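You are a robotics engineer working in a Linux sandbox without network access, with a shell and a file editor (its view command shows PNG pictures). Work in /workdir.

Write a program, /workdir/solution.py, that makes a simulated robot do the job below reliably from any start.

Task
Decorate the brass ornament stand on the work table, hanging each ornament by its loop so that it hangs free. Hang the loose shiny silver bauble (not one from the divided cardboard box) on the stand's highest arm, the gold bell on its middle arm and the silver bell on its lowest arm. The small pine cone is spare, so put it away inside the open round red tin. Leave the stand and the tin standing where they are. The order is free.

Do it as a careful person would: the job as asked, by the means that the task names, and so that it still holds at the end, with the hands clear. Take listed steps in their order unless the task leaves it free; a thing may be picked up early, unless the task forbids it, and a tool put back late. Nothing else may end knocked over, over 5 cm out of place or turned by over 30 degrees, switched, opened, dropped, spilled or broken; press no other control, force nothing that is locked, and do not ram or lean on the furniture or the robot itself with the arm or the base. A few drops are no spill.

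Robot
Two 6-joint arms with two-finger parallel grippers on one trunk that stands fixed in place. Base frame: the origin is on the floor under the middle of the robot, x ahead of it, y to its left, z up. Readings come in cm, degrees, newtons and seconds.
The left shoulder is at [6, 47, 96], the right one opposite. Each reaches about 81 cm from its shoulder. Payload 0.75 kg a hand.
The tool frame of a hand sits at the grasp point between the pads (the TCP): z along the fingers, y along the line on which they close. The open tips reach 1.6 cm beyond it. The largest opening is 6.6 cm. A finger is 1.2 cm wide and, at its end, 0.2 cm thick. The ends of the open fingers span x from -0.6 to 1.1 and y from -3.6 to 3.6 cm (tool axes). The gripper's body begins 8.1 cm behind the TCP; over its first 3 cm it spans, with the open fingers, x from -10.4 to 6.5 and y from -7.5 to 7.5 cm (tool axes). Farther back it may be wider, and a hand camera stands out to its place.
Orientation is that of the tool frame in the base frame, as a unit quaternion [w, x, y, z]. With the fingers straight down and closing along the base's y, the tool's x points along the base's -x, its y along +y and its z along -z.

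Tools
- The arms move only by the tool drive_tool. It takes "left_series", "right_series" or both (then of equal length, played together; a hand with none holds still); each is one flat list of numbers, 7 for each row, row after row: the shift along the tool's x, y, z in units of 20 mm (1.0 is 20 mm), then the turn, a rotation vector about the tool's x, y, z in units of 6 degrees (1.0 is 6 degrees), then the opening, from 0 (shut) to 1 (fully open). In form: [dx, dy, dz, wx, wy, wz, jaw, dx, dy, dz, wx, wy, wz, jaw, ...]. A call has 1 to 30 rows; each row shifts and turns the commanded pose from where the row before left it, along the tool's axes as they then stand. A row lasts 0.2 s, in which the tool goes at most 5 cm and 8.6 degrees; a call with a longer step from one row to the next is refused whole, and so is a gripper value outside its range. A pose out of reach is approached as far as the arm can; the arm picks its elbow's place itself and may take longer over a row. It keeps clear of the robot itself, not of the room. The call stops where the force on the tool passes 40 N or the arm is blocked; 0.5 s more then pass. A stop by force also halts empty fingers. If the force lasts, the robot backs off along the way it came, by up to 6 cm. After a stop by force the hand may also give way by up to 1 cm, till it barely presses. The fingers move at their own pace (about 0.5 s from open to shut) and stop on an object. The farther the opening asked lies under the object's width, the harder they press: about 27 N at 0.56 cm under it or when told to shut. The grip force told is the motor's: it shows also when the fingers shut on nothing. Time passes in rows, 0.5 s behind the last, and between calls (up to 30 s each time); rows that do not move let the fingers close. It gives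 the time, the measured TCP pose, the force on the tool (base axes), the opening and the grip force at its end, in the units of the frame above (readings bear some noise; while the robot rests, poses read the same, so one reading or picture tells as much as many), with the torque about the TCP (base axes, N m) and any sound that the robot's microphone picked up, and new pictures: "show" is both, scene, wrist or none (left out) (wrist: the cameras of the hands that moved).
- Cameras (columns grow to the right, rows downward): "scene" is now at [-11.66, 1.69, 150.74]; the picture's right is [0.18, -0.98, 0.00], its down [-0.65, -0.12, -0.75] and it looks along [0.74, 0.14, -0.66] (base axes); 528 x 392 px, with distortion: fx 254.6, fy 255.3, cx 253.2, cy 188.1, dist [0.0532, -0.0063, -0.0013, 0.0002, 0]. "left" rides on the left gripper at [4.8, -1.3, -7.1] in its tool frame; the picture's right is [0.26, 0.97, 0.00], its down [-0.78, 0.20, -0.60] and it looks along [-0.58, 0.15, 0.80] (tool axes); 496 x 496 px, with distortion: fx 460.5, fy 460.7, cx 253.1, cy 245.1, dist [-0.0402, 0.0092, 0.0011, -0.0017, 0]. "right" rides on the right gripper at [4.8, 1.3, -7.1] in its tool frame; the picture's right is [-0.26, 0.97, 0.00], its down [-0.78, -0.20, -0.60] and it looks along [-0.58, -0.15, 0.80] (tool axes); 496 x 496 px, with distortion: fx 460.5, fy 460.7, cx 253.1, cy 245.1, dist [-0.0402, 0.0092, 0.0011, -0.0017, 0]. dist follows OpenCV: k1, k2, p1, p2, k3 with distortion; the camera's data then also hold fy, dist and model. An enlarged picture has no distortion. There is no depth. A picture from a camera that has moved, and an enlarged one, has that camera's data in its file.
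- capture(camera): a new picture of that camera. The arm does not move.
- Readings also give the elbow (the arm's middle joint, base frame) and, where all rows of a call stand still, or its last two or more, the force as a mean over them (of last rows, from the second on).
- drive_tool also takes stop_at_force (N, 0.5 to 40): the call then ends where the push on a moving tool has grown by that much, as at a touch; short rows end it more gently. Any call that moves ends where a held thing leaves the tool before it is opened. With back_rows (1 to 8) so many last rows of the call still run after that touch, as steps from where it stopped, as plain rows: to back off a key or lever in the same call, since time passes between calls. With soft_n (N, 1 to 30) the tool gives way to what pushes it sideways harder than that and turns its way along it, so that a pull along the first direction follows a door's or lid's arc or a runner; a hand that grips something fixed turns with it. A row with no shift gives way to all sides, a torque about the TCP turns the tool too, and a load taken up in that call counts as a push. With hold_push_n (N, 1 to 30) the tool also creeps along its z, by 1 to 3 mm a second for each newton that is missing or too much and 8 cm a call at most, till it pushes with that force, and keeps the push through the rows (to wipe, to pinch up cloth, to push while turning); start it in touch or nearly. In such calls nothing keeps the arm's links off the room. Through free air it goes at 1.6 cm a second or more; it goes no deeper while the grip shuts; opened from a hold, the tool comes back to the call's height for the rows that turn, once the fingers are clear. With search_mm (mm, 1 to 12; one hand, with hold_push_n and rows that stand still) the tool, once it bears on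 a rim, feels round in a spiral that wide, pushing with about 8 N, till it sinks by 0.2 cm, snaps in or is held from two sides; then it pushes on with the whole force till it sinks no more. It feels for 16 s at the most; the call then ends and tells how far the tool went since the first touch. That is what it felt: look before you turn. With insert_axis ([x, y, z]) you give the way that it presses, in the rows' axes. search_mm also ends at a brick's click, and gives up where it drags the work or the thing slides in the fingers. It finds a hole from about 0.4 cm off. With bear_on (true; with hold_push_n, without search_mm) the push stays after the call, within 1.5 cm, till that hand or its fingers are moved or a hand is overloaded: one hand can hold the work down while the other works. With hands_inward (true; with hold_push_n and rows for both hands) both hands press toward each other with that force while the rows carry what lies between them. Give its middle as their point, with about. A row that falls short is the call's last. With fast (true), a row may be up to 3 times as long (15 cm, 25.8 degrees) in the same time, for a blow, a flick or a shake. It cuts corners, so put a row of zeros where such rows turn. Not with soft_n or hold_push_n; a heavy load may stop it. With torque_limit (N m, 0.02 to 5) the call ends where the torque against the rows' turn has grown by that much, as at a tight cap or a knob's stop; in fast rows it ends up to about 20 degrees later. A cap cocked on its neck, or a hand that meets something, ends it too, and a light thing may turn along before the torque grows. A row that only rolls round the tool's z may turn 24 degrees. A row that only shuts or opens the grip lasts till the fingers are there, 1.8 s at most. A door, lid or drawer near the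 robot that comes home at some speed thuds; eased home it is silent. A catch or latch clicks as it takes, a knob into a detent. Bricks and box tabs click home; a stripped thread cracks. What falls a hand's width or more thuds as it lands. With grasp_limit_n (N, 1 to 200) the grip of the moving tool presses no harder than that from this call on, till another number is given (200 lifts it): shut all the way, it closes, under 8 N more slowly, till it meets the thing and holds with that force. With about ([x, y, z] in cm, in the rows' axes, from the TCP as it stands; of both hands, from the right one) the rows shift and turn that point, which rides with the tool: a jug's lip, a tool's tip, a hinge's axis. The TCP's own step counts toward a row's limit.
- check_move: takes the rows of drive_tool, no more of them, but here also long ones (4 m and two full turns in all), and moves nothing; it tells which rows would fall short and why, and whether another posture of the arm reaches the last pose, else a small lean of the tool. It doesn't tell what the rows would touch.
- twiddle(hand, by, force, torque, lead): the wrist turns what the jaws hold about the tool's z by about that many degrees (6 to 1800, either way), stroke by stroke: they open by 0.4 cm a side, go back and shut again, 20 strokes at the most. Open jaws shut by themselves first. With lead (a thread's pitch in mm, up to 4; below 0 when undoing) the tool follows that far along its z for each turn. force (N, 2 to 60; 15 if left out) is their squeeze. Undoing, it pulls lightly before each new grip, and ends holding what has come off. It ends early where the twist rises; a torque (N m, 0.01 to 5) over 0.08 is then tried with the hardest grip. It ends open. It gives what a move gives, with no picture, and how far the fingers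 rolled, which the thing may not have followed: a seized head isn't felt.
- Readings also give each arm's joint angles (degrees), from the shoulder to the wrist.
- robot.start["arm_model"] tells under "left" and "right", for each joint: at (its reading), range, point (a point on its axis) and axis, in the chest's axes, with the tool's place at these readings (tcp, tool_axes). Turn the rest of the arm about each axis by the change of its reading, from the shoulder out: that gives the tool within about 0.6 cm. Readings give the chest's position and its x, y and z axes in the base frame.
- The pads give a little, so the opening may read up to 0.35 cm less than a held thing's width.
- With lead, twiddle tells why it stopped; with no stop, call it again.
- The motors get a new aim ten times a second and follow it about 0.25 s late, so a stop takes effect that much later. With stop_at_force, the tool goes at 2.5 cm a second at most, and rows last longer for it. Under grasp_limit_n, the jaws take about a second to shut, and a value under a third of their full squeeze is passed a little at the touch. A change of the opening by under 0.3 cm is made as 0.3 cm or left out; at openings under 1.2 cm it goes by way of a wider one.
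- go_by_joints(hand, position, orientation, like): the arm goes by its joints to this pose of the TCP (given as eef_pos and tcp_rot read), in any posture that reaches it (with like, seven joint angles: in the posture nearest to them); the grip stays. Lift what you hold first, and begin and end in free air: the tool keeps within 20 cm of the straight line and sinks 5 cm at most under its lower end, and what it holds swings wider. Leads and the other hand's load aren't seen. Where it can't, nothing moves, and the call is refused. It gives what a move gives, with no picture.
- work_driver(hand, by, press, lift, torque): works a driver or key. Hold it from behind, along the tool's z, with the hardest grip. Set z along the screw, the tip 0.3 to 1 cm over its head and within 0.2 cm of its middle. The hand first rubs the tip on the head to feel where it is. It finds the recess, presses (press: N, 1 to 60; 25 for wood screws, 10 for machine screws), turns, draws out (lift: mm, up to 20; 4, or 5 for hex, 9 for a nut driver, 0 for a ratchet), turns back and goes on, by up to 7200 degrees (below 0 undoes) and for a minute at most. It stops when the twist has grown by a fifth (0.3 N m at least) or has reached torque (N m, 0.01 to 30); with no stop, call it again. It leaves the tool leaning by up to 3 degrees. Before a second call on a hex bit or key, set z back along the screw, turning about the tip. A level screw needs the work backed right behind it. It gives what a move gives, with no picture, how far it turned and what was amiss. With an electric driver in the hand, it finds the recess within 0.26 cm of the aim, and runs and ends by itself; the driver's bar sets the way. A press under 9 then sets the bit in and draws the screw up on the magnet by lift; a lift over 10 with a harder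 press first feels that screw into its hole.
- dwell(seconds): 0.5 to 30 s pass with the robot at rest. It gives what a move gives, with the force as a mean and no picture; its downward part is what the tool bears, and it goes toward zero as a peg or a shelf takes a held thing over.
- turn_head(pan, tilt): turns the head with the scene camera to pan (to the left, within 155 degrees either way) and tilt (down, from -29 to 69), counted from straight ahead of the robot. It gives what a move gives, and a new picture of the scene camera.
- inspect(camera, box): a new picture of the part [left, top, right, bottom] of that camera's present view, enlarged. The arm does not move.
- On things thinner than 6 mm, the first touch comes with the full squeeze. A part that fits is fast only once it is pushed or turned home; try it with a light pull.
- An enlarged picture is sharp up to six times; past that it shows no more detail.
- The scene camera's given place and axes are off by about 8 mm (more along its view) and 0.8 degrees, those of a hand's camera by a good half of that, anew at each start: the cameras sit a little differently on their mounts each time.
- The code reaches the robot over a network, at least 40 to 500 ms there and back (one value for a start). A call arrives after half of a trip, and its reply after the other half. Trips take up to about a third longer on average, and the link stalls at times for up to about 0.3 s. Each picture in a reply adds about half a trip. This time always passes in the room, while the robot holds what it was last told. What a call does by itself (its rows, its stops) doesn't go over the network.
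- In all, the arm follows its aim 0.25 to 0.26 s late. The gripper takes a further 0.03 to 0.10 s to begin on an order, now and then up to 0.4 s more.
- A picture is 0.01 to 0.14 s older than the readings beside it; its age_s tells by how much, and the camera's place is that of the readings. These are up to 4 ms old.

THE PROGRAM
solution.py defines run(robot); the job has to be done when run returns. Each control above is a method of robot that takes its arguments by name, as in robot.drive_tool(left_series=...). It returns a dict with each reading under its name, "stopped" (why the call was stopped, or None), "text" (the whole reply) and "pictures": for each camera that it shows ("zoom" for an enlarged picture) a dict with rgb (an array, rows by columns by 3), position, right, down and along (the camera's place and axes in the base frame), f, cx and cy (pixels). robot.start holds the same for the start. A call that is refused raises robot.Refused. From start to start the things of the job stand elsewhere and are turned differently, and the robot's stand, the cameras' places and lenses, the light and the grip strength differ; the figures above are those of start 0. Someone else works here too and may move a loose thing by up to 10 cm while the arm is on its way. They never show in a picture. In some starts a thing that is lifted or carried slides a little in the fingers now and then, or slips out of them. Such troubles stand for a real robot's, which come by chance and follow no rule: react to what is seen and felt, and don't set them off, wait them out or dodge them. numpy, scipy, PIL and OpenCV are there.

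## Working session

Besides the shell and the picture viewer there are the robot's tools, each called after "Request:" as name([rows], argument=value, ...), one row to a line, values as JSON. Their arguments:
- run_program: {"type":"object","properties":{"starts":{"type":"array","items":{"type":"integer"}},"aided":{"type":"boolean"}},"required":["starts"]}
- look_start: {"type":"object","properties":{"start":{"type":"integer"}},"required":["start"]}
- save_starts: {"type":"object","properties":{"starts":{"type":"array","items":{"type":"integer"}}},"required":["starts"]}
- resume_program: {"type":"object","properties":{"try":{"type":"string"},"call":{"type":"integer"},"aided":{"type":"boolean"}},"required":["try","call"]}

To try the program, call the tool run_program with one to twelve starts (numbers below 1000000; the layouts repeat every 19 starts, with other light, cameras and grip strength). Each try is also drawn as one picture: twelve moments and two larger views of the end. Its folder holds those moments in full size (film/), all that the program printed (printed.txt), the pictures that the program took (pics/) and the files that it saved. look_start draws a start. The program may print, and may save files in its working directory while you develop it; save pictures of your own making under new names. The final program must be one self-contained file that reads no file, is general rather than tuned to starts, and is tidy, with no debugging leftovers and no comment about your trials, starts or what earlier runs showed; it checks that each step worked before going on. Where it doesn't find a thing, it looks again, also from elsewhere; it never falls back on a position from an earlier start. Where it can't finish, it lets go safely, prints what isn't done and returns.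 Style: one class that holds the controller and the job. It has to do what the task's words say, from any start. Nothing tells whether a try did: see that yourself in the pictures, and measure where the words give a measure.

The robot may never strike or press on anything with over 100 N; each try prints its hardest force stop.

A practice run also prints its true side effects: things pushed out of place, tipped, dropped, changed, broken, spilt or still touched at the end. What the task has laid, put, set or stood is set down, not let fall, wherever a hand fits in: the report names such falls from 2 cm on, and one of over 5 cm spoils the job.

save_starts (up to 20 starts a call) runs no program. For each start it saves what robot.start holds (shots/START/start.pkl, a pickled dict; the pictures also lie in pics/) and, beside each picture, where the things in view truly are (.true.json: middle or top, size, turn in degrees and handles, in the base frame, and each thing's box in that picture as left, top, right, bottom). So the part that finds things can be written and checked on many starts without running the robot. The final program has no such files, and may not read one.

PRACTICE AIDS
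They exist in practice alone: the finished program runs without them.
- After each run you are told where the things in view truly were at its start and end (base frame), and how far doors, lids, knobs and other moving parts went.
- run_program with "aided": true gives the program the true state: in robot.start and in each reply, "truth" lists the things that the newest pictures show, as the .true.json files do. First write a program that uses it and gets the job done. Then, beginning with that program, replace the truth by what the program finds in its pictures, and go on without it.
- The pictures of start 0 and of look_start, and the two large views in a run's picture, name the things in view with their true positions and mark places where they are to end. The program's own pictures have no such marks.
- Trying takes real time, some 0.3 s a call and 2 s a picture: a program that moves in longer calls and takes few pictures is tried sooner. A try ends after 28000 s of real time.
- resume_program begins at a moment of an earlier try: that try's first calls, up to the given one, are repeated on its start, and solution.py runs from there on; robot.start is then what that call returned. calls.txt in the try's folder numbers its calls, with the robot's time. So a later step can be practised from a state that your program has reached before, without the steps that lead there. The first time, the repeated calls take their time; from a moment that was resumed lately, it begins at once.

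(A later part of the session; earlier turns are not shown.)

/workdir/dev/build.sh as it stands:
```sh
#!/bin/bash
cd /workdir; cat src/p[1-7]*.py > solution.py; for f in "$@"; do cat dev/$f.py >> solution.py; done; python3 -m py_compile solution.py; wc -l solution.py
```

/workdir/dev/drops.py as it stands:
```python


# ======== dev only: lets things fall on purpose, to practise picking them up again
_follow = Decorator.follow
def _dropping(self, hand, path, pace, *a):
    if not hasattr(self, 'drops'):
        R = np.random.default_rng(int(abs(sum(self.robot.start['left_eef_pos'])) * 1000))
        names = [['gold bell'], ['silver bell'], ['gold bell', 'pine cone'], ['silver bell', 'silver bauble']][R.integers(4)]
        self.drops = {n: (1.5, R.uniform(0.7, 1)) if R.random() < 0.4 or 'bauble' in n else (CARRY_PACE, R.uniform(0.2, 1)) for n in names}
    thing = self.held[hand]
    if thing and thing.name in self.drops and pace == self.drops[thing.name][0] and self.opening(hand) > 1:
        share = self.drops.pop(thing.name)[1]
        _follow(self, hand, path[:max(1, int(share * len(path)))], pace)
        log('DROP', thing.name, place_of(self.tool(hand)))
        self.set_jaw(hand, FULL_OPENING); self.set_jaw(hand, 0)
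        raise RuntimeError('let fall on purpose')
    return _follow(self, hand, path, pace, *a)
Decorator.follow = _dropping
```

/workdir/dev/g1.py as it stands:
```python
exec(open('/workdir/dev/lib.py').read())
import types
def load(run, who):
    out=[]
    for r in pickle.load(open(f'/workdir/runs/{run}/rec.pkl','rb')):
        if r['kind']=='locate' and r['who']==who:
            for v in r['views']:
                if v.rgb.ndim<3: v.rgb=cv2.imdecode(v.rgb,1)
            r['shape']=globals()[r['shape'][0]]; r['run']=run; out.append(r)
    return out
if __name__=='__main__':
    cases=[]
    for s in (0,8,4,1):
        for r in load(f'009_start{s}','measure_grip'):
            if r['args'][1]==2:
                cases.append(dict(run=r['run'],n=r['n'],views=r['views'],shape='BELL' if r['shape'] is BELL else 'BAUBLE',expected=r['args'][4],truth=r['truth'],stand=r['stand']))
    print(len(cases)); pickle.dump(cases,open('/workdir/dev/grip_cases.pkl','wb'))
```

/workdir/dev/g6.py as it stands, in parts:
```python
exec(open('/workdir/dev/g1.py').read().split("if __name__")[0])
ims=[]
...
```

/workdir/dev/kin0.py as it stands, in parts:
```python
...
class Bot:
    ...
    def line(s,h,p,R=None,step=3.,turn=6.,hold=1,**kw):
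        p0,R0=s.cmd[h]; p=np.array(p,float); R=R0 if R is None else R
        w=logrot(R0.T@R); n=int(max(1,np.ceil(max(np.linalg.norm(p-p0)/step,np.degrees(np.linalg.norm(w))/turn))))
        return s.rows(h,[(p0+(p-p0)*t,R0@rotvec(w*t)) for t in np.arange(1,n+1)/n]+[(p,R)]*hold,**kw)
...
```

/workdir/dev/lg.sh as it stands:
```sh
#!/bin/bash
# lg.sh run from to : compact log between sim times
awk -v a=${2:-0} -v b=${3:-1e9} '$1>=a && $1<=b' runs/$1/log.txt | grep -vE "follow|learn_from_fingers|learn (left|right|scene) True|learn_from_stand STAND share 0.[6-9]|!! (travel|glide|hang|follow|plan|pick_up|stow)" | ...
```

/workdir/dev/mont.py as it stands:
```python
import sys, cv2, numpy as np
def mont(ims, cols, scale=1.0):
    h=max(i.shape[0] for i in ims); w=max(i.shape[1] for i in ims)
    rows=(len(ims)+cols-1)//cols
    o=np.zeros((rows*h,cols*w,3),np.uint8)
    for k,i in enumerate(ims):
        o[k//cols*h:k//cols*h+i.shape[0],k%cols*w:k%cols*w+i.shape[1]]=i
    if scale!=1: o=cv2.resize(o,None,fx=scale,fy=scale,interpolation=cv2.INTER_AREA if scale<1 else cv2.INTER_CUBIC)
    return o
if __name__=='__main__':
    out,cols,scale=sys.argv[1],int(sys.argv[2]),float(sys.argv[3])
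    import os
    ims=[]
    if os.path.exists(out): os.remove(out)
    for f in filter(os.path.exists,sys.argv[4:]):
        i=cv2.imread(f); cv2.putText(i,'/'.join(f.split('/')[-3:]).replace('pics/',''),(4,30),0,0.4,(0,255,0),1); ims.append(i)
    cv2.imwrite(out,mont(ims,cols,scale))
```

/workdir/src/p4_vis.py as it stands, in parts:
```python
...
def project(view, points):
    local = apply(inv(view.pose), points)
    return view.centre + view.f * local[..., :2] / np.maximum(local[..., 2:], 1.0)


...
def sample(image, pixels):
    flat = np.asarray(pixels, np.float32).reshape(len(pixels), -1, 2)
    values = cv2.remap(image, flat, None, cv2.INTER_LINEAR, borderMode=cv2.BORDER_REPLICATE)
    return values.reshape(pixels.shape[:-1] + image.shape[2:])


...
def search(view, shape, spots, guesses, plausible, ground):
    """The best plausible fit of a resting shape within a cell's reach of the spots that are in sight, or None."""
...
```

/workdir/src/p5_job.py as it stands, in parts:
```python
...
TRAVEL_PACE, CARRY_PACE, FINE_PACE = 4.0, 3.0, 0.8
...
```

View /workdir/v/m.png

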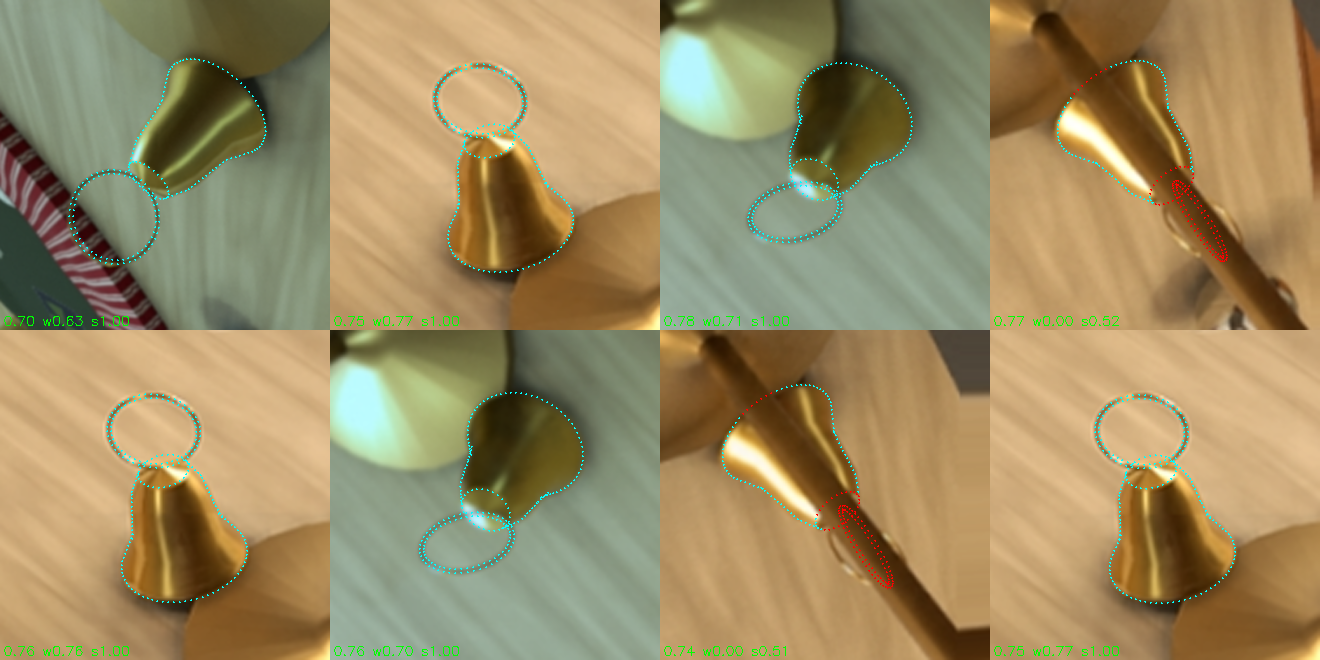

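```bash
cd /workdir; for f in runs/00[789]_*/log.txt runs/01[0-4]_*/log.txt; do grep -H "STOPPED.*left the tool" $f | python3 -c "
import sys,re
for l in sys.stdin:
    h=re.search(r'\((\w+) hand',l).group(1); m=re.search(h+r'_eef_pos: (\[[^]]*\])',l)
    print(l.split('/')[1],l.split(':')[1].split()[0],h,m.group(1) if m else '')
"; done; grep -l "not in the fingers" runs/01[0-4]_*/log.txt; W=150 dev/lg.sh 014_start117 330 470 | grep -E "CONE|cone|jaw|STOP" | head -20
```

```text
007_start0 90.5 left [58.67, 12.31, 98.47]
007_start8 119.5 left [64.87, 24.62, 86.89]
009_start1 591.4 left [69.8, 22.78, 90.19]
010_start21 237.0 left [48.27, -2.44, 84.18]
010_start31 328.5 left [43.04, -3.37, 87.44]
011_start21 421.0 left [48.42, 0.89, 92.42]
011_start21 602.1 right 
011_start31 436.3 left [43.01, -3.48, 84.8]
011_start37 431.1 left [47.57, 1.06, 85.7]
012_start46 146.8 left [65.6, 25.04, 84.97]
012_start46 473.5 right 
014_start117 372.3 right 
014_start118 367.4 right 
014_start119 140.2 left [57.18, 11.36, 84.42]
014_start119 215.1 left [63.33, 13.32, 90.51]
331.5 c123 69 confirm CONE 0.79 w0.70 s1.00 n 1 at [36.01 -16.76 76.07] axis [0 -0.02 1]
331.5 c123 surveyed [('tin', 'seen'), ('silver bell', 'done'), ('pine cone', 'seen')]
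331.5 c123 handle pine cone
331.5 c123 plan pine cone right True cost 4.8 | pick head 151 pitch 69 | goal head 124 pitch 70 tilt 0 q [36 33 95 20 65 -131] [18 48 65 19 77 -114] c
349.1 c126 70 go_and_see CONE 0.70 w0.81 s1.00 n 1 at [36.65 -16.83 76.12] axis [-0 -0.01 1]
349.1 c126 plan pine cone right True cost 4.8 | pick head 153 pitch 70 | goal head 124 pitch 70 tilt 0 q [36 34 93 20 66 -131] [18 48 65 19 77 -114] c
359.2 c127 pick_up right pine cone
359.2 c128 71 pick_up CONE 0.77 w0.76 s0.87 n 1 d [-0.1 -0 0.1 -0.9 0.3 -0.9]
362.9 c131 72 pick_up CONE 0.77 w0.72 s0.88 n 1 d [-0 -0.1 -0 -0.4 -0.3 0.4]
368.7 c133 jaw right 0 -> 4.42 11.8
372.3 c134 STOPPED drive_tool stopped in row 9 (right hand): the held thing left the tool; the commanded pose is now the measured one | clock: 372.3 l
374.1 c135 jaw right 0 -> 0.14 15.7
374.1 c135 let_go right pine cone
376.4 c136 jaw right 6.6 -> 6.61 0.1
386.4 c143 75 search CONE 0.77 w0.68 s1.00 n 1 scene spots 101 at [35.07 -18.79 76.08] axis [0 -0 1] tint [-0.9 -0.02 -0.04]
386.4 c143 surveyed [('tin', 'seen'), ('pine cone', 'seen')]
386.4 c143 handle pine cone
386.4 c143 plan pine cone right True cost 4.9 | pick head 132 pitch 70 | goal head 96 pitch 70 tilt 0 q [34 28 106 25 54 -117] [18 41 77 22 62 -91] cp
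402.9 c146 76 go_and_see CONE 0.77 w0.79 s1.00 n 1 at [35.43 -18.77 76.01] axis [0 -0 1]
402.9 c146 plan pine cone right True cost 4.9 | pick head 176 pitch 70 | goal head 124 pitch 70 tilt 0 q [37 35 93 14 71 -148] [18 48 64 19 77 -114] c
```

```bash
cd /workdir; python3 - <<'E'
s=open('dev/drops.py').read()
a=s.index("        names = "); b=s.index("    thing = self.held")
s=s[:a]+"""        names = ['gold bell', 'silver bell', 'pine cone', 'silver bauble']
        self.drops = {n: (1.5, R.uniform(0.6, 1)) if R.random() < 0.55 else (CARRY_PACE, R.uniform(0.1, 0.6)) for n in names}
"""+s[b:]
open('dev/drops.py','w').write(s)
E
dev/build.sh hooks drops; OMP_NUM_THREADS=1 timeout 500 python3 dev/mock2.py 3 | tail -8
```

```text
1686 solution.py
gold bell: let fall on purpose
silver bauble: let fall on purpose
silver bell: let fall on purpose
pine cone: let fall on purpose
mock 3 calls 200 pics 48 sim s 525 cpu 34.8 []
```

Request:
run_program(starts=[50,51,52,53,54,55,56,57,58,59], aided=true)

```text
start 50: the program ran to its end; ended at 1079 s after 303 calls; force stops 0; side effects: silver bauble on the floor; pine cone on the floor; pine cone was dropped, not set down; bell was dropped, not set down; silver bauble was dropped, not set down; picture: runs/015_start50/film.png
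truly, at the start (base frame, cm): shiny silver bauble middle [72.9, 24.8, 78.1], turned 135.0 degrees; top arm of the stand top [52.3, 7.1, 109.2], turned -135.0 degrees; gold bell ornament middle [61.5, 16.3, 80.6], turned 135.0 degrees; middle arm of the stand top [59.7, 8.7, 102.2], turned 160.0 degrees; silver bell ornament middle [41.9, -3.5, 80.6], turned 27.0 degrees; low arm of the stand top [50.7, -0.3, 96.2], turned -70.0 degrees; pine cone ornament middle [39.2, -12.0, 81.0], turned 54.0 degrees; round tin middle [59.8, -26.1, 78.7], turned 26.0 degrees
truly, at the end (base frame, cm): shiny silver bauble middle [76.1, 49.9, 2.2], turned -72.0 degrees; top arm of the stand top [52.3, 7.1, 109.2], turned -135.0 degrees; gold bell ornament middle [64.7, 6.5, 77.8], turned -171.0 degrees; middle arm of the stand top [59.7, 8.7, 102.2], turned 160.0 degrees; silver bell ornament middle [41.7, -6.8, 80.6], turned 87.0 degrees; low arm of the stand top [50.7, -0.3, 96.2], turned -70.0 degrees; round tin middle [59.8, -26.1, 78.7], turned 26.0 degrees
truly, parts that move: right back drawer slides from 0 (shut) to 320 (open) mm: 0 at the start, 0 to 0 on the way, 0 at the end
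gold bell: let fall on purpose
gold bell: no grasp leads to its place
gold bell: no grasp leads to its place
silver bauble: let fall on purpose
silver bauble: the silver bauble is not where it was
silver bell: let fall on purpose
silver bell: no grasp leads to its place
silver bell: the silver bell is not where it was
pine cone: let fall on purpose
gold bell: no grasp leads to its place
gold bell: no grasp leads to its place
gold bell: no grasp leads to its place
silver bell: the silver bell is not where it was
silver bell: the silver bell is not where it was
silver bell: the silver bell is not where it was
gold bell: no grasp leads to its place
gold bell: no grasp leads to its place
gold bell: no grasp leads to its place
silver bauble: the silver bauble is not where it was
silver bell: the silver bell is not where it was
silver bell: the silver bell is not where it was
silver bell: the silver bell is not where it was
Not done: the gold bell is not seen on the middle arm.
Not done: the silver bauble is not seen on the highest arm.
Not done: the silver bell is not seen on the lowest arm.
Not done: the pine cone is not seen in the tin.

start 51: the program ran to its end; ended at 1265 s after 346 calls; force stops 0; side effects: silver bauble on the floor; picture: runs/015_start51/film.png
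truly, at the start (base frame, cm): shiny silver bauble middle [65.8, 17.7, 78.1], turned 135.0 degrees; top arm of the stand top [45.3, 0.0, 109.2], turned -135.0 degrees; gold bell ornament middle [54.4, 9.2, 80.6], turned 135.0 degrees; middle arm of the stand top [52.6, 1.6, 102.2], turned 160.0 degrees; silver bell ornament middle [35.4, -9.9, 80.6], turned 135.0 degrees; low arm of the stand top [43.6, -7.3, 96.2], turned -70.0 degrees; pine cone ornament middle [34.6, -19.4, 81.0], turned 35.0 degrees; round tin middle [51.6, -29.3, 78.7], turned -87.0 degrees; brass ornament stand middle [49.0, -3.7, 95.2], turned -45.0 degrees
truly, at the end (base frame, cm): top arm of the stand top [45.1, 0.0, 109.2], turned -134.0 degrees; gold bell ornament middle [52.2, 1.0, 98.0], turned 132.0 degrees; silver bell ornament middle [30.1, -13.7, 80.6], turned 135.0 degrees; low arm of the stand top [43.6, -7.4, 96.2], turned -69.0 degrees; pine cone ornament middle [51.2, -29.3, 81.4], turned -123.0 degrees; round tin middle [51.6, -29.3, 78.7], turned -87.0 degrees
truly, parts that move: right back drawer slides from 0 (shut) to 320 (open) mm: 0 at the start, 0 to 0 on the way, 0 at the end
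gold bell: let fall on purpose
silver bauble: let fall on purpose
silver bauble: the silver bauble is not where it was
silver bauble: the silver bauble is not where it was
silver bell: the silver bell is not where it was
silver bell: the silver bell is not where it was
silver bell: the silver bell is not where it was
pine cone: let fall on purpose
silver bauble: the silver bauble is not where it was
silver bauble: the silver bauble is not where it was
silver bauble: the silver bauble is not where it was
silver bell: the silver bell is not where it was
silver bell: the silver bell is not where it was
silver bell: the silver bell is not where it was
silver bauble: the silver bauble is not where it was
silver bauble: the silver bauble is not where it was
silver bauble: the silver bauble is not where it was
silver bell: the silver bell is not where it was
silver bell: the silver bell is not where it was
silver bell: the silver bell is not where it was
Not done: the silver bauble is not seen on the highest arm.
Not done: the silver bell is not seen on the lowest arm.

start 52: the program ran to its end; ended at 1280 s after 343 calls; force stops 0; side effects: silver bauble on the floor; picture: runs/015_start52/film.png
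truly, at the start (base frame, cm): shiny silver bauble middle [76.4, 28.3, 78.1], turned 135.0 degrees; top arm of the stand top [55.9, 10.6, 109.2], turned -135.0 degrees; gold bell ornament middle [67.7, 19.9, 80.6], turned -134.0 degrees; middle arm of the stand top [63.2, 12.2, 102.2], turned 160.0 degrees; silver bell ornament middle [46.0, 0.7, 80.6], turned 135.0 degrees; low arm of the stand top [54.2, 3.3, 96.2], turned -70.0 degrees; pine cone ornament middle [52.0, -7.6, 81.0], turned -83.0 degrees; round tin middle [60.0, -19.7, 78.7], turned -138.0 degrees
truly, at the end (base frame, cm): shiny silver bauble middle [68.7, 33.4, 2.1], turned -108.0 degrees; top arm of the stand top [55.9, 10.6, 109.2], turned -135.0 degrees; gold bell ornament middle [81.7, 20.8, 77.3], turned -55.0 degrees; middle arm of the stand top [63.2, 12.2, 102.2], turned 160.0 degrees; silver bell ornament middle [53.8, 3.1, 92.0], turned 136.0 degrees; low arm of the stand top [54.2, 3.3, 96.2], turned -70.0 degrees; pine cone ornament middle [61.6, -18.6, 80.2], turned 139.0 degrees; round tin middle [60.2, -20.1, 78.7], turned -139.0 degrees
truly, parts that move: right back drawer slides from 0 (shut) to 320 (open) mm: 0 at the start, 0 to 0 on the way, 0 at the end
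gold bell: let fall on purpose
gold bell: no grasp leads to its place
gold bell: no grasp leads to its place
silver bauble: let fall on purpose
silver bauble: the silver bauble is not where it was
silver bauble: the silver bauble is not where it was
silver bell: let fall on purpose
pine cone: let fall on purpose
gold bell: no grasp leads to its place
gold bell: no grasp leads to its place
gold bell: no grasp leads to its place
silver bauble: the silver bauble is not where it was
silver bauble: no grasp leads to its place
silver bauble: the silver bauble is not where it was
gold bell: no grasp leads to its place
gold bell: no grasp leads to its place
gold bell: no grasp leads to its place
silver bauble: the silver bauble is not where it was
silver bauble: the silver bauble is not where it was
silver bauble: the silver bauble is not where it was
Not done: the gold bell is not seen on the middle arm.
Not done: the silver bauble is not seen on the highest arm.

start 53: the program ran to its end; ended at 953 s after 332 calls; force stops 0; side effects: silver bauble on the floor; picture: runs/015_start53/film.png
truly, at the start (base frame, cm): shiny silver bauble middle [72.9, 24.8, 78.1], turned 135.0 degrees; top arm of the stand top [52.3, 7.1, 109.2], turned -135.0 degrees; gold bell ornament middle [62.2, 17.7, 80.6], turned -40.0 degrees; middle arm of the stand top [59.7, 8.7, 102.2], turned 160.0 degrees; silver bell ornament middle [42.4, -2.8, 80.6], turned 135.0 degrees; low arm of the stand top [50.7, -0.3, 96.2], turned -70.0 degrees; pine cone ornament middle [38.7, -10.3, 81.0], turned 56.0 degrees; round tin middle [51.8, -24.7, 78.7], turned 179.0 degrees
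truly, at the end (base frame, cm): top arm of the stand top [52.1, 7.0, 109.2], turned -134.0 degrees; gold bell ornament middle [59.4, 8.9, 98.0], turned -168.0 degrees; middle arm of the stand top [59.4, 8.8, 102.2], turned 161.0 degrees; silver bell ornament middle [46.7, 1.8, 77.3], turned -154.0 degrees; low arm of the stand top [50.6, -0.3, 96.2], turned -69.0 degrees; pine cone ornament middle [51.5, -24.4, 81.4], turned 121.0 degrees; round tin middle [51.8, -24.7, 78.7], turned 179.0 degrees
truly, parts that move: right back drawer slides from 0 (shut) to 320 (open) mm: 0 at the start, 0 to 0 on the way, 0 at the end
gold bell: let fall on purpose
silver bauble: let fall on purpose
silver bauble: the silver bauble is not where it was
silver bauble: the silver bauble is not where it was
silver bell: let fall on purpose
silver bell: the right arm stopped: stopped in row 9 (right hand): the held thing left the tool; the commanded pose is now the measured one
silver bell: no grasp leads to its place
pine cone: let fall on purpose
pine cone: the right arm stopped: stopped in row 8 (right hand): the held thing left the tool; the commanded pose is now the measured one
silver bauble: no grasp leads to its place
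silver bauble: the silver bauble is not where it was
silver bauble: the silver bauble is not where it was
silver bell: no grasp leads to its place
silver bell: no grasp leads to its place
silver bell: no grasp leads to its place
silver bauble: the silver bauble is not where it was
silver bauble: the silver bauble is not where it was
silver bauble: no grasp leads to its place
silver bell: no grasp leads to its place
silver bell: no grasp leads to its place
silver bell: no grasp leads to its place
Not done: the silver bauble is not seen on the highest arm.
Not done: the silver bell is not seen on the lowest arm.

start 54: the program ran to its end; ended at 657 s after 242 calls; force stops 0; side effects: none; picture: runs/015_start54/film.png
truly, at the start (base frame, cm): shiny silver bauble middle [69.3, 21.3, 78.1], turned 135.0 degrees; top arm of the stand top [48.8, 3.5, 109.2], turned -135.0 degrees; gold bell ornament middle [58.0, 12.7, 80.6], turned 135.0 degrees; middle arm of the stand top [56.1, 5.2, 102.2], turned 160.0 degrees; silver bell ornament middle [38.9, -6.4, 80.6], turned 135.0 degrees; low arm of the stand top [47.2, -3.8, 96.2], turned -70.0 degrees; pine cone ornament middle [37.1, -14.6, 81.0], turned 157.0 degrees; round tin middle [55.0, -27.4, 78.7], turned -81.0 degrees; brass ornament stand middle [52.5, -0.2, 95.2], turned -45.0 degrees
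truly, at the end (base frame, cm): shiny silver bauble middle [48.4, 3.6, 104.2], turned -144.0 degrees; top arm of the stand top [48.6, 3.4, 109.2], turned -134.0 degrees; gold bell ornament middle [55.9, 4.9, 98.0], turned 153.0 degrees; middle arm of the stand top [56.0, 5.1, 102.2], turned 161.0 degrees; silver bell ornament middle [46.2, -4.0, 92.3], turned -87.0 degrees; low arm of the stand top [47.1, -4.0, 96.2], turned -69.0 degrees; pine cone ornament middle [54.9, -27.4, 81.4], turned 100.0 degrees; round tin middle [55.0, -27.4, 78.7], turned -81.0 degrees
truly, parts that move: right back drawer slides from 0 (shut) to 320 (open) mm: 0 at the start, 0 to 0 on the way, 0 at the end
gold bell: let fall on purpose
silver bauble: let fall on purpose
silver bell: let fall on purpose
pine cone: let fall on purpose

start 55: the program ran to its end; ended at 892 s after 230 calls; force stops 0; side effects: silver bauble on the floor; bell on the floor; picture: runs/015_start55/film.png
truly, at the start (base frame, cm): shiny silver bauble middle [76.4, 28.3, 78.1], turned 135.0 degrees; top arm of the stand top [55.9, 10.6, 109.2], turned -135.0 degrees; gold bell ornament middle [66.0, 21.5, 80.6], turned 141.0 degrees; middle arm of the stand top [63.2, 12.2, 102.2], turned 160.0 degrees; silver bell ornament middle [46.0, 0.7, 80.6], turned 135.0 degrees; low arm of the stand top [54.2, 3.3, 96.2], turned -70.0 degrees; pine cone ornament middle [41.6, -8.4, 81.0], turned 123.0 degrees; round tin middle [57.2, -17.7, 78.7], turned -33.0 degrees
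truly, at the end (base frame, cm): shiny silver bauble middle [124.1, 81.7, 2.7], turned 26.0 degrees; top arm of the stand top [55.8, 10.6, 109.2], turned -134.0 degrees; gold bell ornament middle [62.9, 11.7, 98.0], turned 134.0 degrees; middle arm of the stand top [63.1, 12.3, 102.2], turned 161.0 degrees; low arm of the stand top [54.2, 3.2, 96.2], turned -69.0 degrees; pine cone ornament middle [57.2, -17.6, 81.4], turned 80.0 degrees; round tin middle [57.2, -17.7, 78.7], turned -33.0 degrees
truly, parts that move: right back drawer slides from 0 (shut) to 320 (open) mm: 0 at the start, 0 to 0 on the way, 0 at the end
gold bell: let fall on purpose
silver bauble: let fall on purpose
silver bell: let fall on purpose
pine cone: let fall on purpose
silver bauble: the silver bauble is not where it was
silver bauble: the silver bauble is not where it was
silver bauble: the silver bauble is not where it was
Not done: the silver bauble is not seen on the highest arm.
Not done: the silver bell is not seen on the lowest arm.

start 56: the program ran to its end; ended at 788 s after 258 calls; force stops 0; side effects: silver bauble on the floor; picture: runs/015_start56/film.png
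truly, at the start (base frame, cm): shiny silver bauble middle [76.4, 28.3, 78.1], turned 135.0 degrees; top arm of the stand top [55.9, 10.6, 109.2], turned -135.0 degrees; gold bell ornament middle [65.1, 19.8, 80.6], turned 135.0 degrees; middle arm of the stand top [63.2, 12.2, 102.2], turned 160.0 degrees; silver bell ornament middle [46.0, 0.7, 80.6], turned 135.0 degrees; low arm of the stand top [54.2, 3.3, 96.2], turned -70.0 degrees; pine cone ornament middle [45.5, -11.8, 81.0], turned 53.0 degrees; round tin middle [57.1, -16.7, 78.7], turned 103.0 degrees
truly, at the end (base frame, cm): top arm of the stand top [55.6, 10.6, 109.2], turned -134.0 degrees; gold bell ornament middle [62.8, 12.1, 98.0], turned 180.0 degrees; middle arm of the stand top [62.9, 12.4, 102.2], turned 161.0 degrees; silver bell ornament middle [53.8, 3.0, 92.0], turned -89.0 degrees; low arm of the stand top [54.2, 3.2, 96.2], turned -69.0 degrees; pine cone ornament middle [56.4, -18.9, 81.4], turned 85.0 degrees; round tin middle [57.1, -16.7, 78.7], turned 103.0 degrees
truly, parts that move: right back drawer slides from 0 (shut) to 320 (open) mm: 0 at the start, 0 to 0 on the way, 0 at the end
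gold bell: let fall on purpose
silver bauble: let fall on purpose
silver bell: let fall on purpose
pine cone: let fall on purpose
silver bauble: the silver bauble is not where it was
silver bauble: the silver bauble is not where it was
silver bauble: the silver bauble is not where it was
Not done: the silver bauble is not seen on the highest arm.

start 57: the program ran to its end; ended at 854 s after 272 calls; force stops 0; side effects: none; picture: runs/015_start57/film.png
truly, at the start (base frame, cm): shiny silver bauble middle [69.3, 21.3, 78.1], turned 135.0 degrees; top arm of the stand top [48.8, 3.5, 109.2], turned -135.0 degrees; gold bell ornament middle [56.9, 15.7, 80.6], turned 132.0 degrees; middle arm of the stand top [56.1, 5.2, 102.2], turned 160.0 degrees; silver bell ornament middle [38.9, -6.4, 80.6], turned 135.0 degrees; low arm of the stand top [47.2, -3.8, 96.2], turned -70.0 degrees; pine cone ornament middle [36.3, -13.1, 81.0], turned -46.0 degrees; round tin middle [59.0, -19.5, 78.7], turned -41.0 degrees; brass ornament stand middle [52.5, -0.2, 95.2], turned -45.0 degrees
truly, at the end (base frame, cm): shiny silver bauble middle [48.6, 3.7, 104.2], turned -133.0 degrees; top arm of the stand top [48.8, 3.5, 109.2], turned -135.0 degrees; gold bell ornament middle [56.3, 5.7, 98.0], turned 170.0 degrees; middle arm of the stand top [56.1, 5.2, 102.2], turned 160.0 degrees; silver bell ornament middle [46.2, -4.2, 92.0], turned -105.0 degrees; low arm of the stand top [47.2, -3.8, 96.2], turned -70.0 degrees; pine cone ornament middle [60.1, -19.2, 81.4], turned -1.0 degrees; round tin middle [59.0, -19.5, 78.7], turned -41.0 degrees
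truly, parts that move: right back drawer slides from 0 (shut) to 320 (open) mm: 0 at the start, 0 to 0 on the way, 0 at the end
gold bell: let fall on purpose
silver bauble: let fall on purpose
silver bell: let fall on purpose
pine cone: let fall on purpose

start 58: the program ran to its end; ended at 1347 s after 432 calls; force stops 0; side effects: none; picture: runs/015_start58/film.png
truly, at the start (base frame, cm): shiny silver bauble middle [76.4, 28.3, 78.1], turned 135.0 degrees; top arm of the stand top [55.9, 10.6, 109.2], turned -135.0 degrees; gold bell ornament middle [69.2, 18.5, 80.6], turned 126.0 degrees; middle arm of the stand top [63.2, 12.2, 102.2], turned 160.0 degrees; silver bell ornament middle [46.0, 0.7, 80.6], turned 135.0 degrees; low arm of the stand top [54.2, 3.3, 96.2], turned -70.0 degrees; pine cone ornament middle [48.5, -7.6, 81.0], turned -40.0 degrees; round tin middle [68.0, -15.4, 78.7], turned 118.0 degrees
truly, at the end (base frame, cm): shiny silver bauble middle [55.6, 10.9, 104.2], turned -145.0 degrees; top arm of the stand top [55.9, 10.6, 109.2], turned -135.0 degrees; gold bell ornament middle [77.9, 15.7, 77.3], turned 42.0 degrees; middle arm of the stand top [63.2, 12.2, 102.2], turned 160.0 degrees; silver bell ornament middle [53.8, 3.1, 92.0], turned -85.0 degrees; low arm of the stand top [54.2, 3.3, 96.2], turned -70.0 degrees; pine cone ornament middle [49.2, -2.2, 77.8], turned -78.0 degrees; round tin middle [68.0, -15.4, 78.7], turned 118.0 degrees
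truly, parts that move: right back drawer slides from 0 (shut) to 320 (open) mm: 0 at the start, 0 to 0 on the way, 0 at the end
gold bell: let fall on purpose
gold bell: no grasp leads to its place
gold bell: no grasp leads to its place
silver bauble: let fall on purpose
silver bell: the silver bell is not where it was
silver bell: let fall on purpose
pine cone: let fall on purpose
pine cone: its place is out of reach with this grip
pine cone: the right arm stopped: stopped in row 7 (right hand): the held thing left the tool; the commanded pose is now the measured one
gold bell: no grasp leads to its place
gold bell: no grasp leads to its place
gold bell: no grasp leads to its place
gold bell: no grasp leads to its place
gold bell: no grasp leads to its place
gold bell: no grasp leads to its place
pine cone: the right arm stopped: stopped in row 9 (right hand): the held thing left the tool; the commanded pose is now the measured one
Not done: the gold bell is not seen on the middle arm.
Not done: the pine cone is not seen in the tin.

start 59: the program ran to its end; ended at 974 s after 286 calls; force stops 0; side effects: silver bauble on the floor; bell on the floor; bell was dropped, not set down; silver bauble was dropped, not set down; picture: runs/015_start59/film.png
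truly, at the start (base frame, cm): shiny silver bauble middle [76.4, 28.3, 78.1], turned 135.0 degrees; top arm of the stand top [55.9, 10.6, 109.2], turned -135.0 degrees; gold bell ornament middle [65.1, 19.8, 80.6], turned 135.0 degrees; middle arm of the stand top [63.2, 12.2, 102.2], turned 160.0 degrees; silver bell ornament middle [48.1, -2.0, 80.6], turned -50.0 degrees; low arm of the stand top [54.2, 3.3, 96.2], turned -70.0 degrees; pine cone ornament middle [43.8, -9.9, 81.0], turned 135.0 degrees; round tin middle [56.7, -21.8, 78.7], turned 140.0 degrees
truly, at the end (base frame, cm): shiny silver bauble middle [66.0, 58.3, 3.3], turned 56.0 degrees; top arm of the stand top [55.9, 10.6, 109.2], turned -135.0 degrees; gold bell ornament middle [60.6, 65.9, 1.3], turned -172.0 degrees; middle arm of the stand top [63.2, 12.2, 102.2], turned 160.0 degrees; silver bell ornament middle [53.9, 3.1, 92.0], turned -52.0 degrees; low arm of the stand top [54.2, 3.3, 96.2], turned -70.0 degrees; pine cone ornament middle [56.6, -21.8, 81.4], turned 179.0 degrees; round tin middle [56.7, -21.8, 78.7], turned 140.0 degrees
truly, parts that move: right back drawer slides from 0 (shut) to 320 (open) mm: 0 at the start, 0 to 0 on the way, 0 at the end
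gold bell: let fall on purpose
gold bell: the left arm stopped: stopped in row 10 (left hand): the held thing left the tool; the commanded pose is now the measured one
gold bell: the loop cannot be seen
left hand: the left arm stopped: stopped in row 24 (left hand): the held thing left the tool; the commanded pose is now the measured one
silver bauble: let fall on purpose
silver bell: let fall on purpose
pine cone: let fall on purpose
Not done: the gold bell is not seen on the middle arm.
Not done: the silver bauble is not seen on the highest arm.
```

```bash
cd /workdir; W=165 dev/lg.sh 015_start51 230 560 | grep -E "DROP|TRUTH|BAUBLE|BELL|handle|surveyed" | grep -v "measure_grip\|pick_up B" | head -60
```

```text
236.8 c79 51 go_and_see BAUBLE 0.82 w0.79 s1.00 n 1 at [64.03 16.67 79.08] axis [0.64 0.67 -0.39]
276.7 c93 DROP silver bauble [57.98 24.34 94.46]
283.8 c95 !! handle let fall on purpose
299.9 c103 57 confirm BELL 0.75 w0.70 s1.00 n 1 at [35.14 -9.73 76.19] axis [-0.04 0 1]
299.9 c103 59 search BAUBLE NONE scene spots 101
299.9 c103 60 search BAUBLE NONE scene spots 101
319.7 c105 62 search BAUBLE 0.54 w0.56 s0.62 n 1 left spots 101 at [77.67 -64.49 79.08] axis [0.92 -0.25 -0.31] tint [0.25 -0.07 -0.01]
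319.7 c105 63 search BAUBLE 0.53 w0.60 s0.62 n 1 left spots 101 at [77.6 -64.36 79.09] axis [0.91 -0.25 -0.32] tint [0.25 -0.07 -0.01]
331.8 c106 surveyed [('tin', 'err 0.3'), ('silver bauble', 'err 204.2'), ('silver bell', 'err 0.2'), ('pine cone', 'err 0.1')]
331.8 c106 handle silver bauble
337.8 c108 64 go_and_see BAUBLE 0.39 w0.61 s1.00 n 1 at [77.87 -60.68 79.06] axis [-0.64 0.77 -0.04]
337.8 c108 !! handle the silver bauble is not where it was
345.1 c113 67 confirm BAUBLE 0.55 w0.58 s0.50 n 1 at [81.19 -63.85 79.08] axis [-0.2 0.84 -0.5]
345.1 c113 68 confirm BELL 0.74 w0.71 s1.00 n 1 at [35.18 -9.79 76.19] axis [-0.04 0 1]
345.1 c113 70 search BAUBLE NONE scene spots 101
345.1 c113 71 search BAUBLE NONE scene spots 101
365.5 c115 73 confirm BAUBLE 0.57 w0.61 s0.61 n 1 at [77.58 -64.47 79.09] axis [0.92 -0.25 -0.31]
371.2 c116 surveyed [('tin', 'err 0.3'), ('silver bauble', 'err 204.1'), ('silver bell', 'err 0.1'), ('pine cone', 'err 0.0')]
371.2 c116 handle silver bauble
377.3 c118 74 go_and_see BAUBLE 0.33 w0.57 s1.00 n 1 at [78.54 -60.21 78.97] axis [-0.47 0.87 -0.16]
377.3 c118 !! handle the silver bauble is not where it was
384.1 c123 77 confirm BAUBLE 0.47 w0.38 s0.57 n 1 at [78.2 -62.2 79.1] axis [0.67 0.64 -0.38]
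384.1 c123 78 confirm BELL 0.74 w0.70 s1.00 n 1 at [35.18 -9.82 76.2] axis [-0.04 0 1]
384.1 c123 80 search BAUBLE NONE scene spots 101
384.1 c123 81 search BAUBLE NONE scene spots 101
403.3 c125 83 confirm BAUBLE 0.60 w0.60 s0.59 n 1 at [77.47 -64.59 79.1] axis [0.92 -0.25 -0.31]
409.0 c126 surveyed [('tin', 'err 0.3'), ('silver bauble', 'err 204.1'), ('silver bell', 'err 0.1'), ('pine cone', 'err 0.1')]
409.0 c126 handle silver bell
415.9 c127 TRUTH silver bell [35.4 -9.9 76] -> [30.1 -13.7 76] [0 0 1]
415.9 c128 84 go_and_see BELL 0.24 w0.17 s1.00 n 1 at [36.35 -12.75 79.11] axis [0.46 0.84 -0.27]
415.9 c128 !! handle the silver bell is not where it was
422.8 c133 87 confirm BAUBLE 0.47 w0.48 s0.45 n 1 at [73.58 -61.16 79.1] axis [0.76 0.59 -0.26]
422.8 c133 88 confirm BELL 0.13 w0.16 s1.00 n 1 at [38.45 -8.87 76.2] axis [-0.04 0 1]
422.8 c133 90 search BAUBLE 0.50 w0.77 s1.00 n 1 scene spots 101 at [28.74 -13.6 79.07] axis [0.91 -0.25 -0.32] tint [-0.2 0.01 -0.01]
422.8 c133 91 search BAUBLE 0.50 w0.77 s1.00 n 1 scene spots 101 at [28.73 -13.61 79.07] axis [0.91 -0.25 -0.32] tint [-0.2 0.01 -0.01]
422.8 c133 92 search BELL NONE scene spots 101
422.8 c133 93 search BELL 0.56 w0.54 s1.00 n 1 scene spots 101 at [82.04 -46.65 79.01] axis [-0.47 -0.84 -0.25] tint [0.04 -0.05 -0.01]
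422.8 c133 94 search BELL NONE scene spots 101
422.8 c133 surveyed [('tin', 'err 0.3'), ('silver bauble', 'err 143.3'), ('silver bell', 'err 61.8'), ('pine cone', 'err 0.1')]
422.8 c133 handle silver bell
459.2 c135 95 go_and_see BELL 0.27 w0.32 s1.00 n 1 at [83.31 -44.1 79.15] axis [-0.44 -0.83 -0.35]
459.2 c135 !! handle the silver bell is not where it was
467.1 c140 98 confirm BAUBLE 0.51 w0.78 s1.00 n 1 at [28.74 -13.56 79.07] axis [0.91 -0.26 -0.32]
467.1 c140 99 confirm BELL 0.52 w0.45 s1.00 n 1 at [82.42 -46.88 78.96] axis [-0.51 -0.8 -0.3]
467.1 c140 101 search BELL NONE scene spots 101
467.1 c140 102 search BELL 0.52 w0.62 s1.00 n 1 scene spots 101 at [82.24 -46.69 78.95] axis [-0.42 -0.88 -0.24] tint [0.05 -0.05 -0.01]
467.1 c140 103 search BELL NONE scene spots 101
467.1 c140 surveyed [('tin', 'err 0.3'), ('silver bauble', 'err 143.3'), ('silver bell', 'err 62.0'), ('pine cone', 'err 0.1')]
467.1 c140 handle silver bell
500.0 c142 104 go_and_see BELL 0.30 w0.16 s1.00 n 1 at [77.86 -52.72 75.87] axis [-0 0 1]
500.0 c142 !! handle the silver bell is not where it was
507.4 c147 107 confirm BAUBLE 0.51 w0.78 s1.00 n 1 at [28.73 -13.58 79.08] axis [0.91 -0.25 -0.32]
507.4 c147 108 confirm BELL 0.54 w0.56 s1.00 n 1 at [82.36 -46.77 78.85] axis [-0.45 -0.85 -0.25]
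507.4 c147 surveyed [('tin', 'err 0.3'), ('silver bauble', 'err 143.3'), ('silver bell', 'err 62.1'), ('pine cone', 'err 0.2')]
507.4 c147 handle pine cone
537.6 c157 DROP pine cone [34.31 -19.58 85.25]
544.5 c159 !! handle let fall on purpose
556.1 c167 115 confirm BAUBLE 0.55 w0.78 s1.00 n 1 at [28.53 -13.28 79.09] axis [0.92 -0.29 -0.27]
556.1 c167 116 confirm BELL 0.54 w0.43 s1.00 n 1 at [82.43 -46.89 78.94] axis [-0.51 -0.81 -0.29]
556.1 c167 117 search BELL NONE scene spots 101
```

```bash
cd /workdir; python3 dev/mont.py v/m.png 4 0.8 runs/015_start51/o0{62,64,90,93,95}_0*.jpg; python3 - <<'E'
exec(open('/workdir/dev/g1.py').read().split("if __name__")[0])
r=[r for r in load('015_start51','search') if r['n']==90][0]; v=r['views'][0]
# top-down warp at table height
xs,ys=np.meshgrid(np.arange(110,10,-0.2),np.arange(70,-70,-0.2),indexing='ij')
P=np.stack([xs,ys,76+0*xs],-1); im=sample(v.rgb,project(v,P.reshape(-1,3)).reshape(xs.shape+(2,)))[...,::-1].copy()
for x in range(20,110,10): cv2.putText(im,str(x),(2,int((110-x)*5)),0,.4,(255,0,0),1); cv2.line(im,(25,int((110-x)*5)),(32,int((110-x)*5)),(255,0,0))
for y in range(-60,70,10): cv2.putText(im,str(y),(int((70-y)*5)-8,495),0,.4,(255,0,0),1)
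m=cv2.imread('/workdir/v/m.png'); W=max(m.shape[1],im.shape[1]); pad=lambda a:np.pad(a,((0,0),(0,W-a.shape[1]),(0,0)))
cv2.imwrite('/workdir/v/m.png',np.vstack([pad(m),pad(im)]))
E
```

```text
(no output)
```

View /workdir/v/m.png

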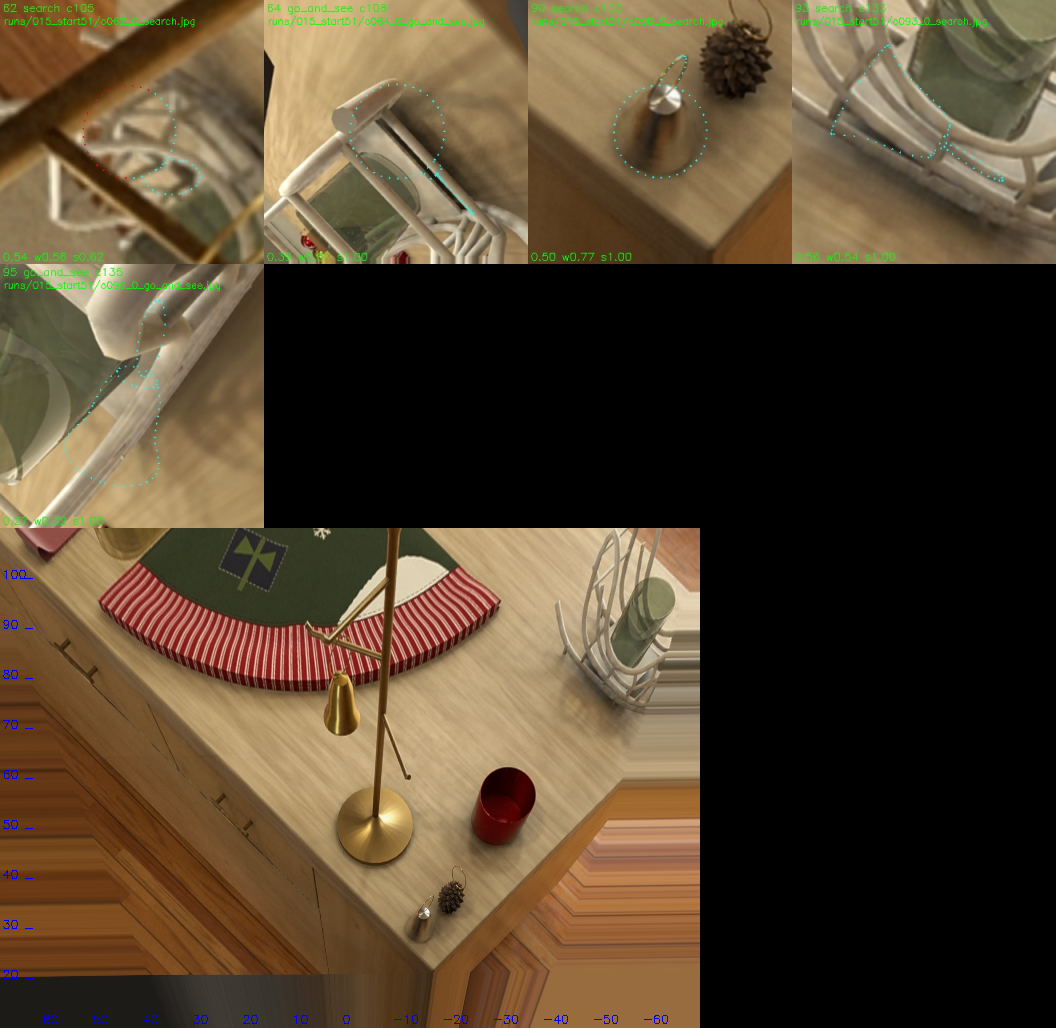

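```bash
cd /workdir; W=150 dev/lg.sh 015_start50 330 620 | grep -E "DROP|TRUTH|BELL|handle|plan" | grep -v "measure_grip\|pick_up B\|NONE scene\|NONE left\|NONE right\| at .6[0-9]" | head -24; echo; W=150 dev/lg.sh 015_start58 640 1400 | grep -E "DROP|TRUTH|CONE|cone" | grep -v "measure_grip\|pick_up C\|surveyed" | head -36
```

```text
338.5 c99 !! handle the silver bauble is not where it was
348.6 c105 74 confirm BELL 0.74 w0.76 s1.00 n 1 at [41.47 -3.34 75.95] axis [-0.02 -0 1]
428.2 c117 handle silver bell
428.2 c117 plan silver bell left True cost 4.6 | pick head -91 pitch 38 | goal head -15 pitch 46 tilt 10 yaw 0 q [43 50 79 80 35 -109] [54 42 64 -36 4
450.6 c120 97 go_and_see BELL 0.67 w0.81 s1.00 n 1 at [41.24 -3.36 75.85] axis [0.01 -0 1]
450.6 c120 plan silver bell left True cost 4.4 | pick head -93 pitch 38 | goal head -15 pitch 46 tilt 10 yaw 0 q [43 51 78 79 36 -107] [54 42 64 -36 4
477.1 c129 DROP silver bell [41.24 -3.88 85.3]
484.0 c131 !! handle let fall on purpose
495.3 c134 TRUTH silver bell [41.9 -2.5 76] -> [41.2 -0.5 76] [0 0 1]
503.0 c140 107 search BELL 0.53 w0.53 s1.00 n 1 scene spots 101 at [86.61 -38.4 78.83] axis [-0.4 -0.88 -0.27] tint [-0.04 -0.03 -0.02]
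503.0 c140 handle silver bell
503.0 c140 plan silver bell NONE [86.61 -38.4 78.83] [-0.4 -0.88 -0.27]
540.5 c142 109 go_and_see BELL 0.47 w0.56 s1.00 n 1 at [88.56 -39.68 78.67] axis [-0.46 -0.85 -0.26]
548.5 c143 plan silver bell NONE [88.56 -39.68 78.67] [-0.46 -0.85 -0.26]
548.5 c143 !! handle no grasp leads to its place
548.5 c147 114 confirm BELL 0.60 w0.55 s1.00 n 1 at [88.68 -39.74 78.82] axis [-0.4 -0.86 -0.32]
548.5 c147 handle silver bell
548.5 c147 plan silver bell NONE [88.68 -39.74 78.82] [-0.4 -0.86 -0.32]
560.9 c149 116 go_and_see BELL 0.26 w0.24 s1.00 n 1 at [87.02 -37.28 78.67] axis [-0.4 -0.86 -0.33]
560.9 c149 !! handle the silver bell is not where it was
568.5 c154 121 confirm BELL 0.61 w0.60 s1.00 n 1 at [88.83 -39.84 78.68] axis [-0.38 -0.87 -0.33]
568.5 c154 handle pine cone
568.5 c154 plan pine cone right True cost 4.9 | pick head 19 pitch 70 | goal head 4 pitch 70 tilt 0 q [50 29 103 -17 31 52] [22 41 76 -6 43 27] cpu 3.
584.7 c156 plan pine cone right True cost 4.9 | pick head 19 pitch 70 | goal head 4 pitch 70 tilt 0 q [50 29 103 -16 31 50] [22 41 76 -6 43 27] cpu 3.

641.1 c197 let_go right pine cone
649.8 c203 117 search CONE 0.82 w0.71 s1.00 n 1 scene spots 101 at [48.31 -7.7 76.13] axis [-0 0 1] tint [-0.94 -0.02 -0.04]
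649.8 c203 handle pine cone
649.8 c203 plan pine cone right True cost 29.0 | pick head 21 pitch 80 | goal head 30 pitch 58 tilt 22 q [43 49 62 -2 59 26] [26 65 34 5 48 -3] cpu 19
681.4 c205 118 go_and_see CONE 0.83 w0.71 s1.00 n 1 at [48.25 -7.62 76.12] axis [-0 0.01 1]
681.4 c205 plan pine cone right True cost 29.0 | pick head 19 pitch 80 | goal head 30 pitch 58 tilt 22 q [44 50 61 -3 60 27] [26 65 34 5 48 -3] cpu 18
704.7 c206 pick_up right pine cone
720.4 c215 put_back right pine cone
721.9 c216 set_down right pine cone
725.5 c217 let_go right pine cone
737.9 c224 124 confirm CONE 0.81 w0.71 s1.00 n 1 at [48.52 -7.59 76.19] axis [-0.01 -0.01 1]
737.9 c224 handle pine cone
737.9 c224 plan pine cone right True cost 29.0 | pick head 23 pitch 79 | goal head 30 pitch 58 tilt 22 q [43 49 62 -3 58 25] [26 65 34 5 48 -3] cpu 18
765.9 c226 125 go_and_see CONE 0.80 w0.69 s1.00 n 1 at [48.46 -7.52 76.18] axis [-0.01 0 1]
765.9 c226 plan pine cone right True cost 29.0 | pick head 19 pitch 79 | goal head 30 pitch 58 tilt 22 q [44 50 61 -3 59 27] [26 65 34 5 48 -3] cpu 16
787.6 c227 pick_up right pine cone
806.1 c238 let_go right pine cone
815.7 c245 131 search CONE 0.76 w0.64 s1.00 n 1 scene spots 101 at [47.62 -3.42 78.99] axis [0.94 0.29 -0.18] tint [-1.12 0.01 -0.05]
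833.4 c252 136 confirm CONE 0.76 w0.64 s1.00 n 1 at [47.76 -3.41 78.8] axis [0.94 0.28 -0.17]
849.1 c259 141 confirm CONE 0.74 w0.61 s1.00 n 1 at [47.76 -3.4 78.8] axis [0.94 0.28 -0.17]
865.1 c266 146 confirm CONE 0.75 w0.61 s1.00 n 1 at [47.76 -3.41 78.8] axis [0.94 0.28 -0.17]
865.1 c266 handle pine cone
865.1 c266 plan pine cone right False cost 20.4 | pick head 28 pitch 69 | goal head 28 pitch 69 tilt 100 q [46 56 54 -6 50 -143] [45 50 66 -6 44 -143]
881.8 c269 147 go_and_see CONE 0.74 w0.68 s1.00 n 1 at [47.82 -3.65 78.75] axis [0.92 0.34 -0.2]
881.8 c269 plan pine cone right False cost 21.4 | pick head 29 pitch 55 | goal head 29 pitch 55 tilt 101 q [48 48 75 -25 25 -141] [47 43 84 -28 21 -13
888.0 c270 pick_up right pine cone
903.2 c279 TRUTH pine cone [57.4 -0.4 78.6] -> [56.8 0.4 78.6] [-0.88 -0.45 -0.16]
907.5 c281 set_down right pine cone
912.7 c283 let_go right pine cone
931.2 c292 153 confirm CONE 0.77 w0.60 s1.00 n 1 at [45.3 -2.68 78.89] axis [0.86 0.47 -0.2]
931.2 c292 handle pine cone
931.2 c292 plan pine cone right False cost 15.7 | pick head 29 pitch 62 | goal head 29 pitch 62 tilt 102 q [50 50 68 -16 35 -144] [53 50 68 -17 37 -14
946.1 c295 154 go_and_see CONE 0.74 w0.74 s1.00 n 1 at [45.49 -2.92 78.8] axis [0.82 0.53 -0.2]
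946.1 c295 plan pine cone right False cost 19.4 | pick head 9 pitch 59 | goal head 105 pitch 59 tilt 102 q [54 52 65 -29 44 -115] [35 56 57 35 59 96] 
952.1 c296 pick_up right pine cone
982.8 c307 set_down right pine cone
```

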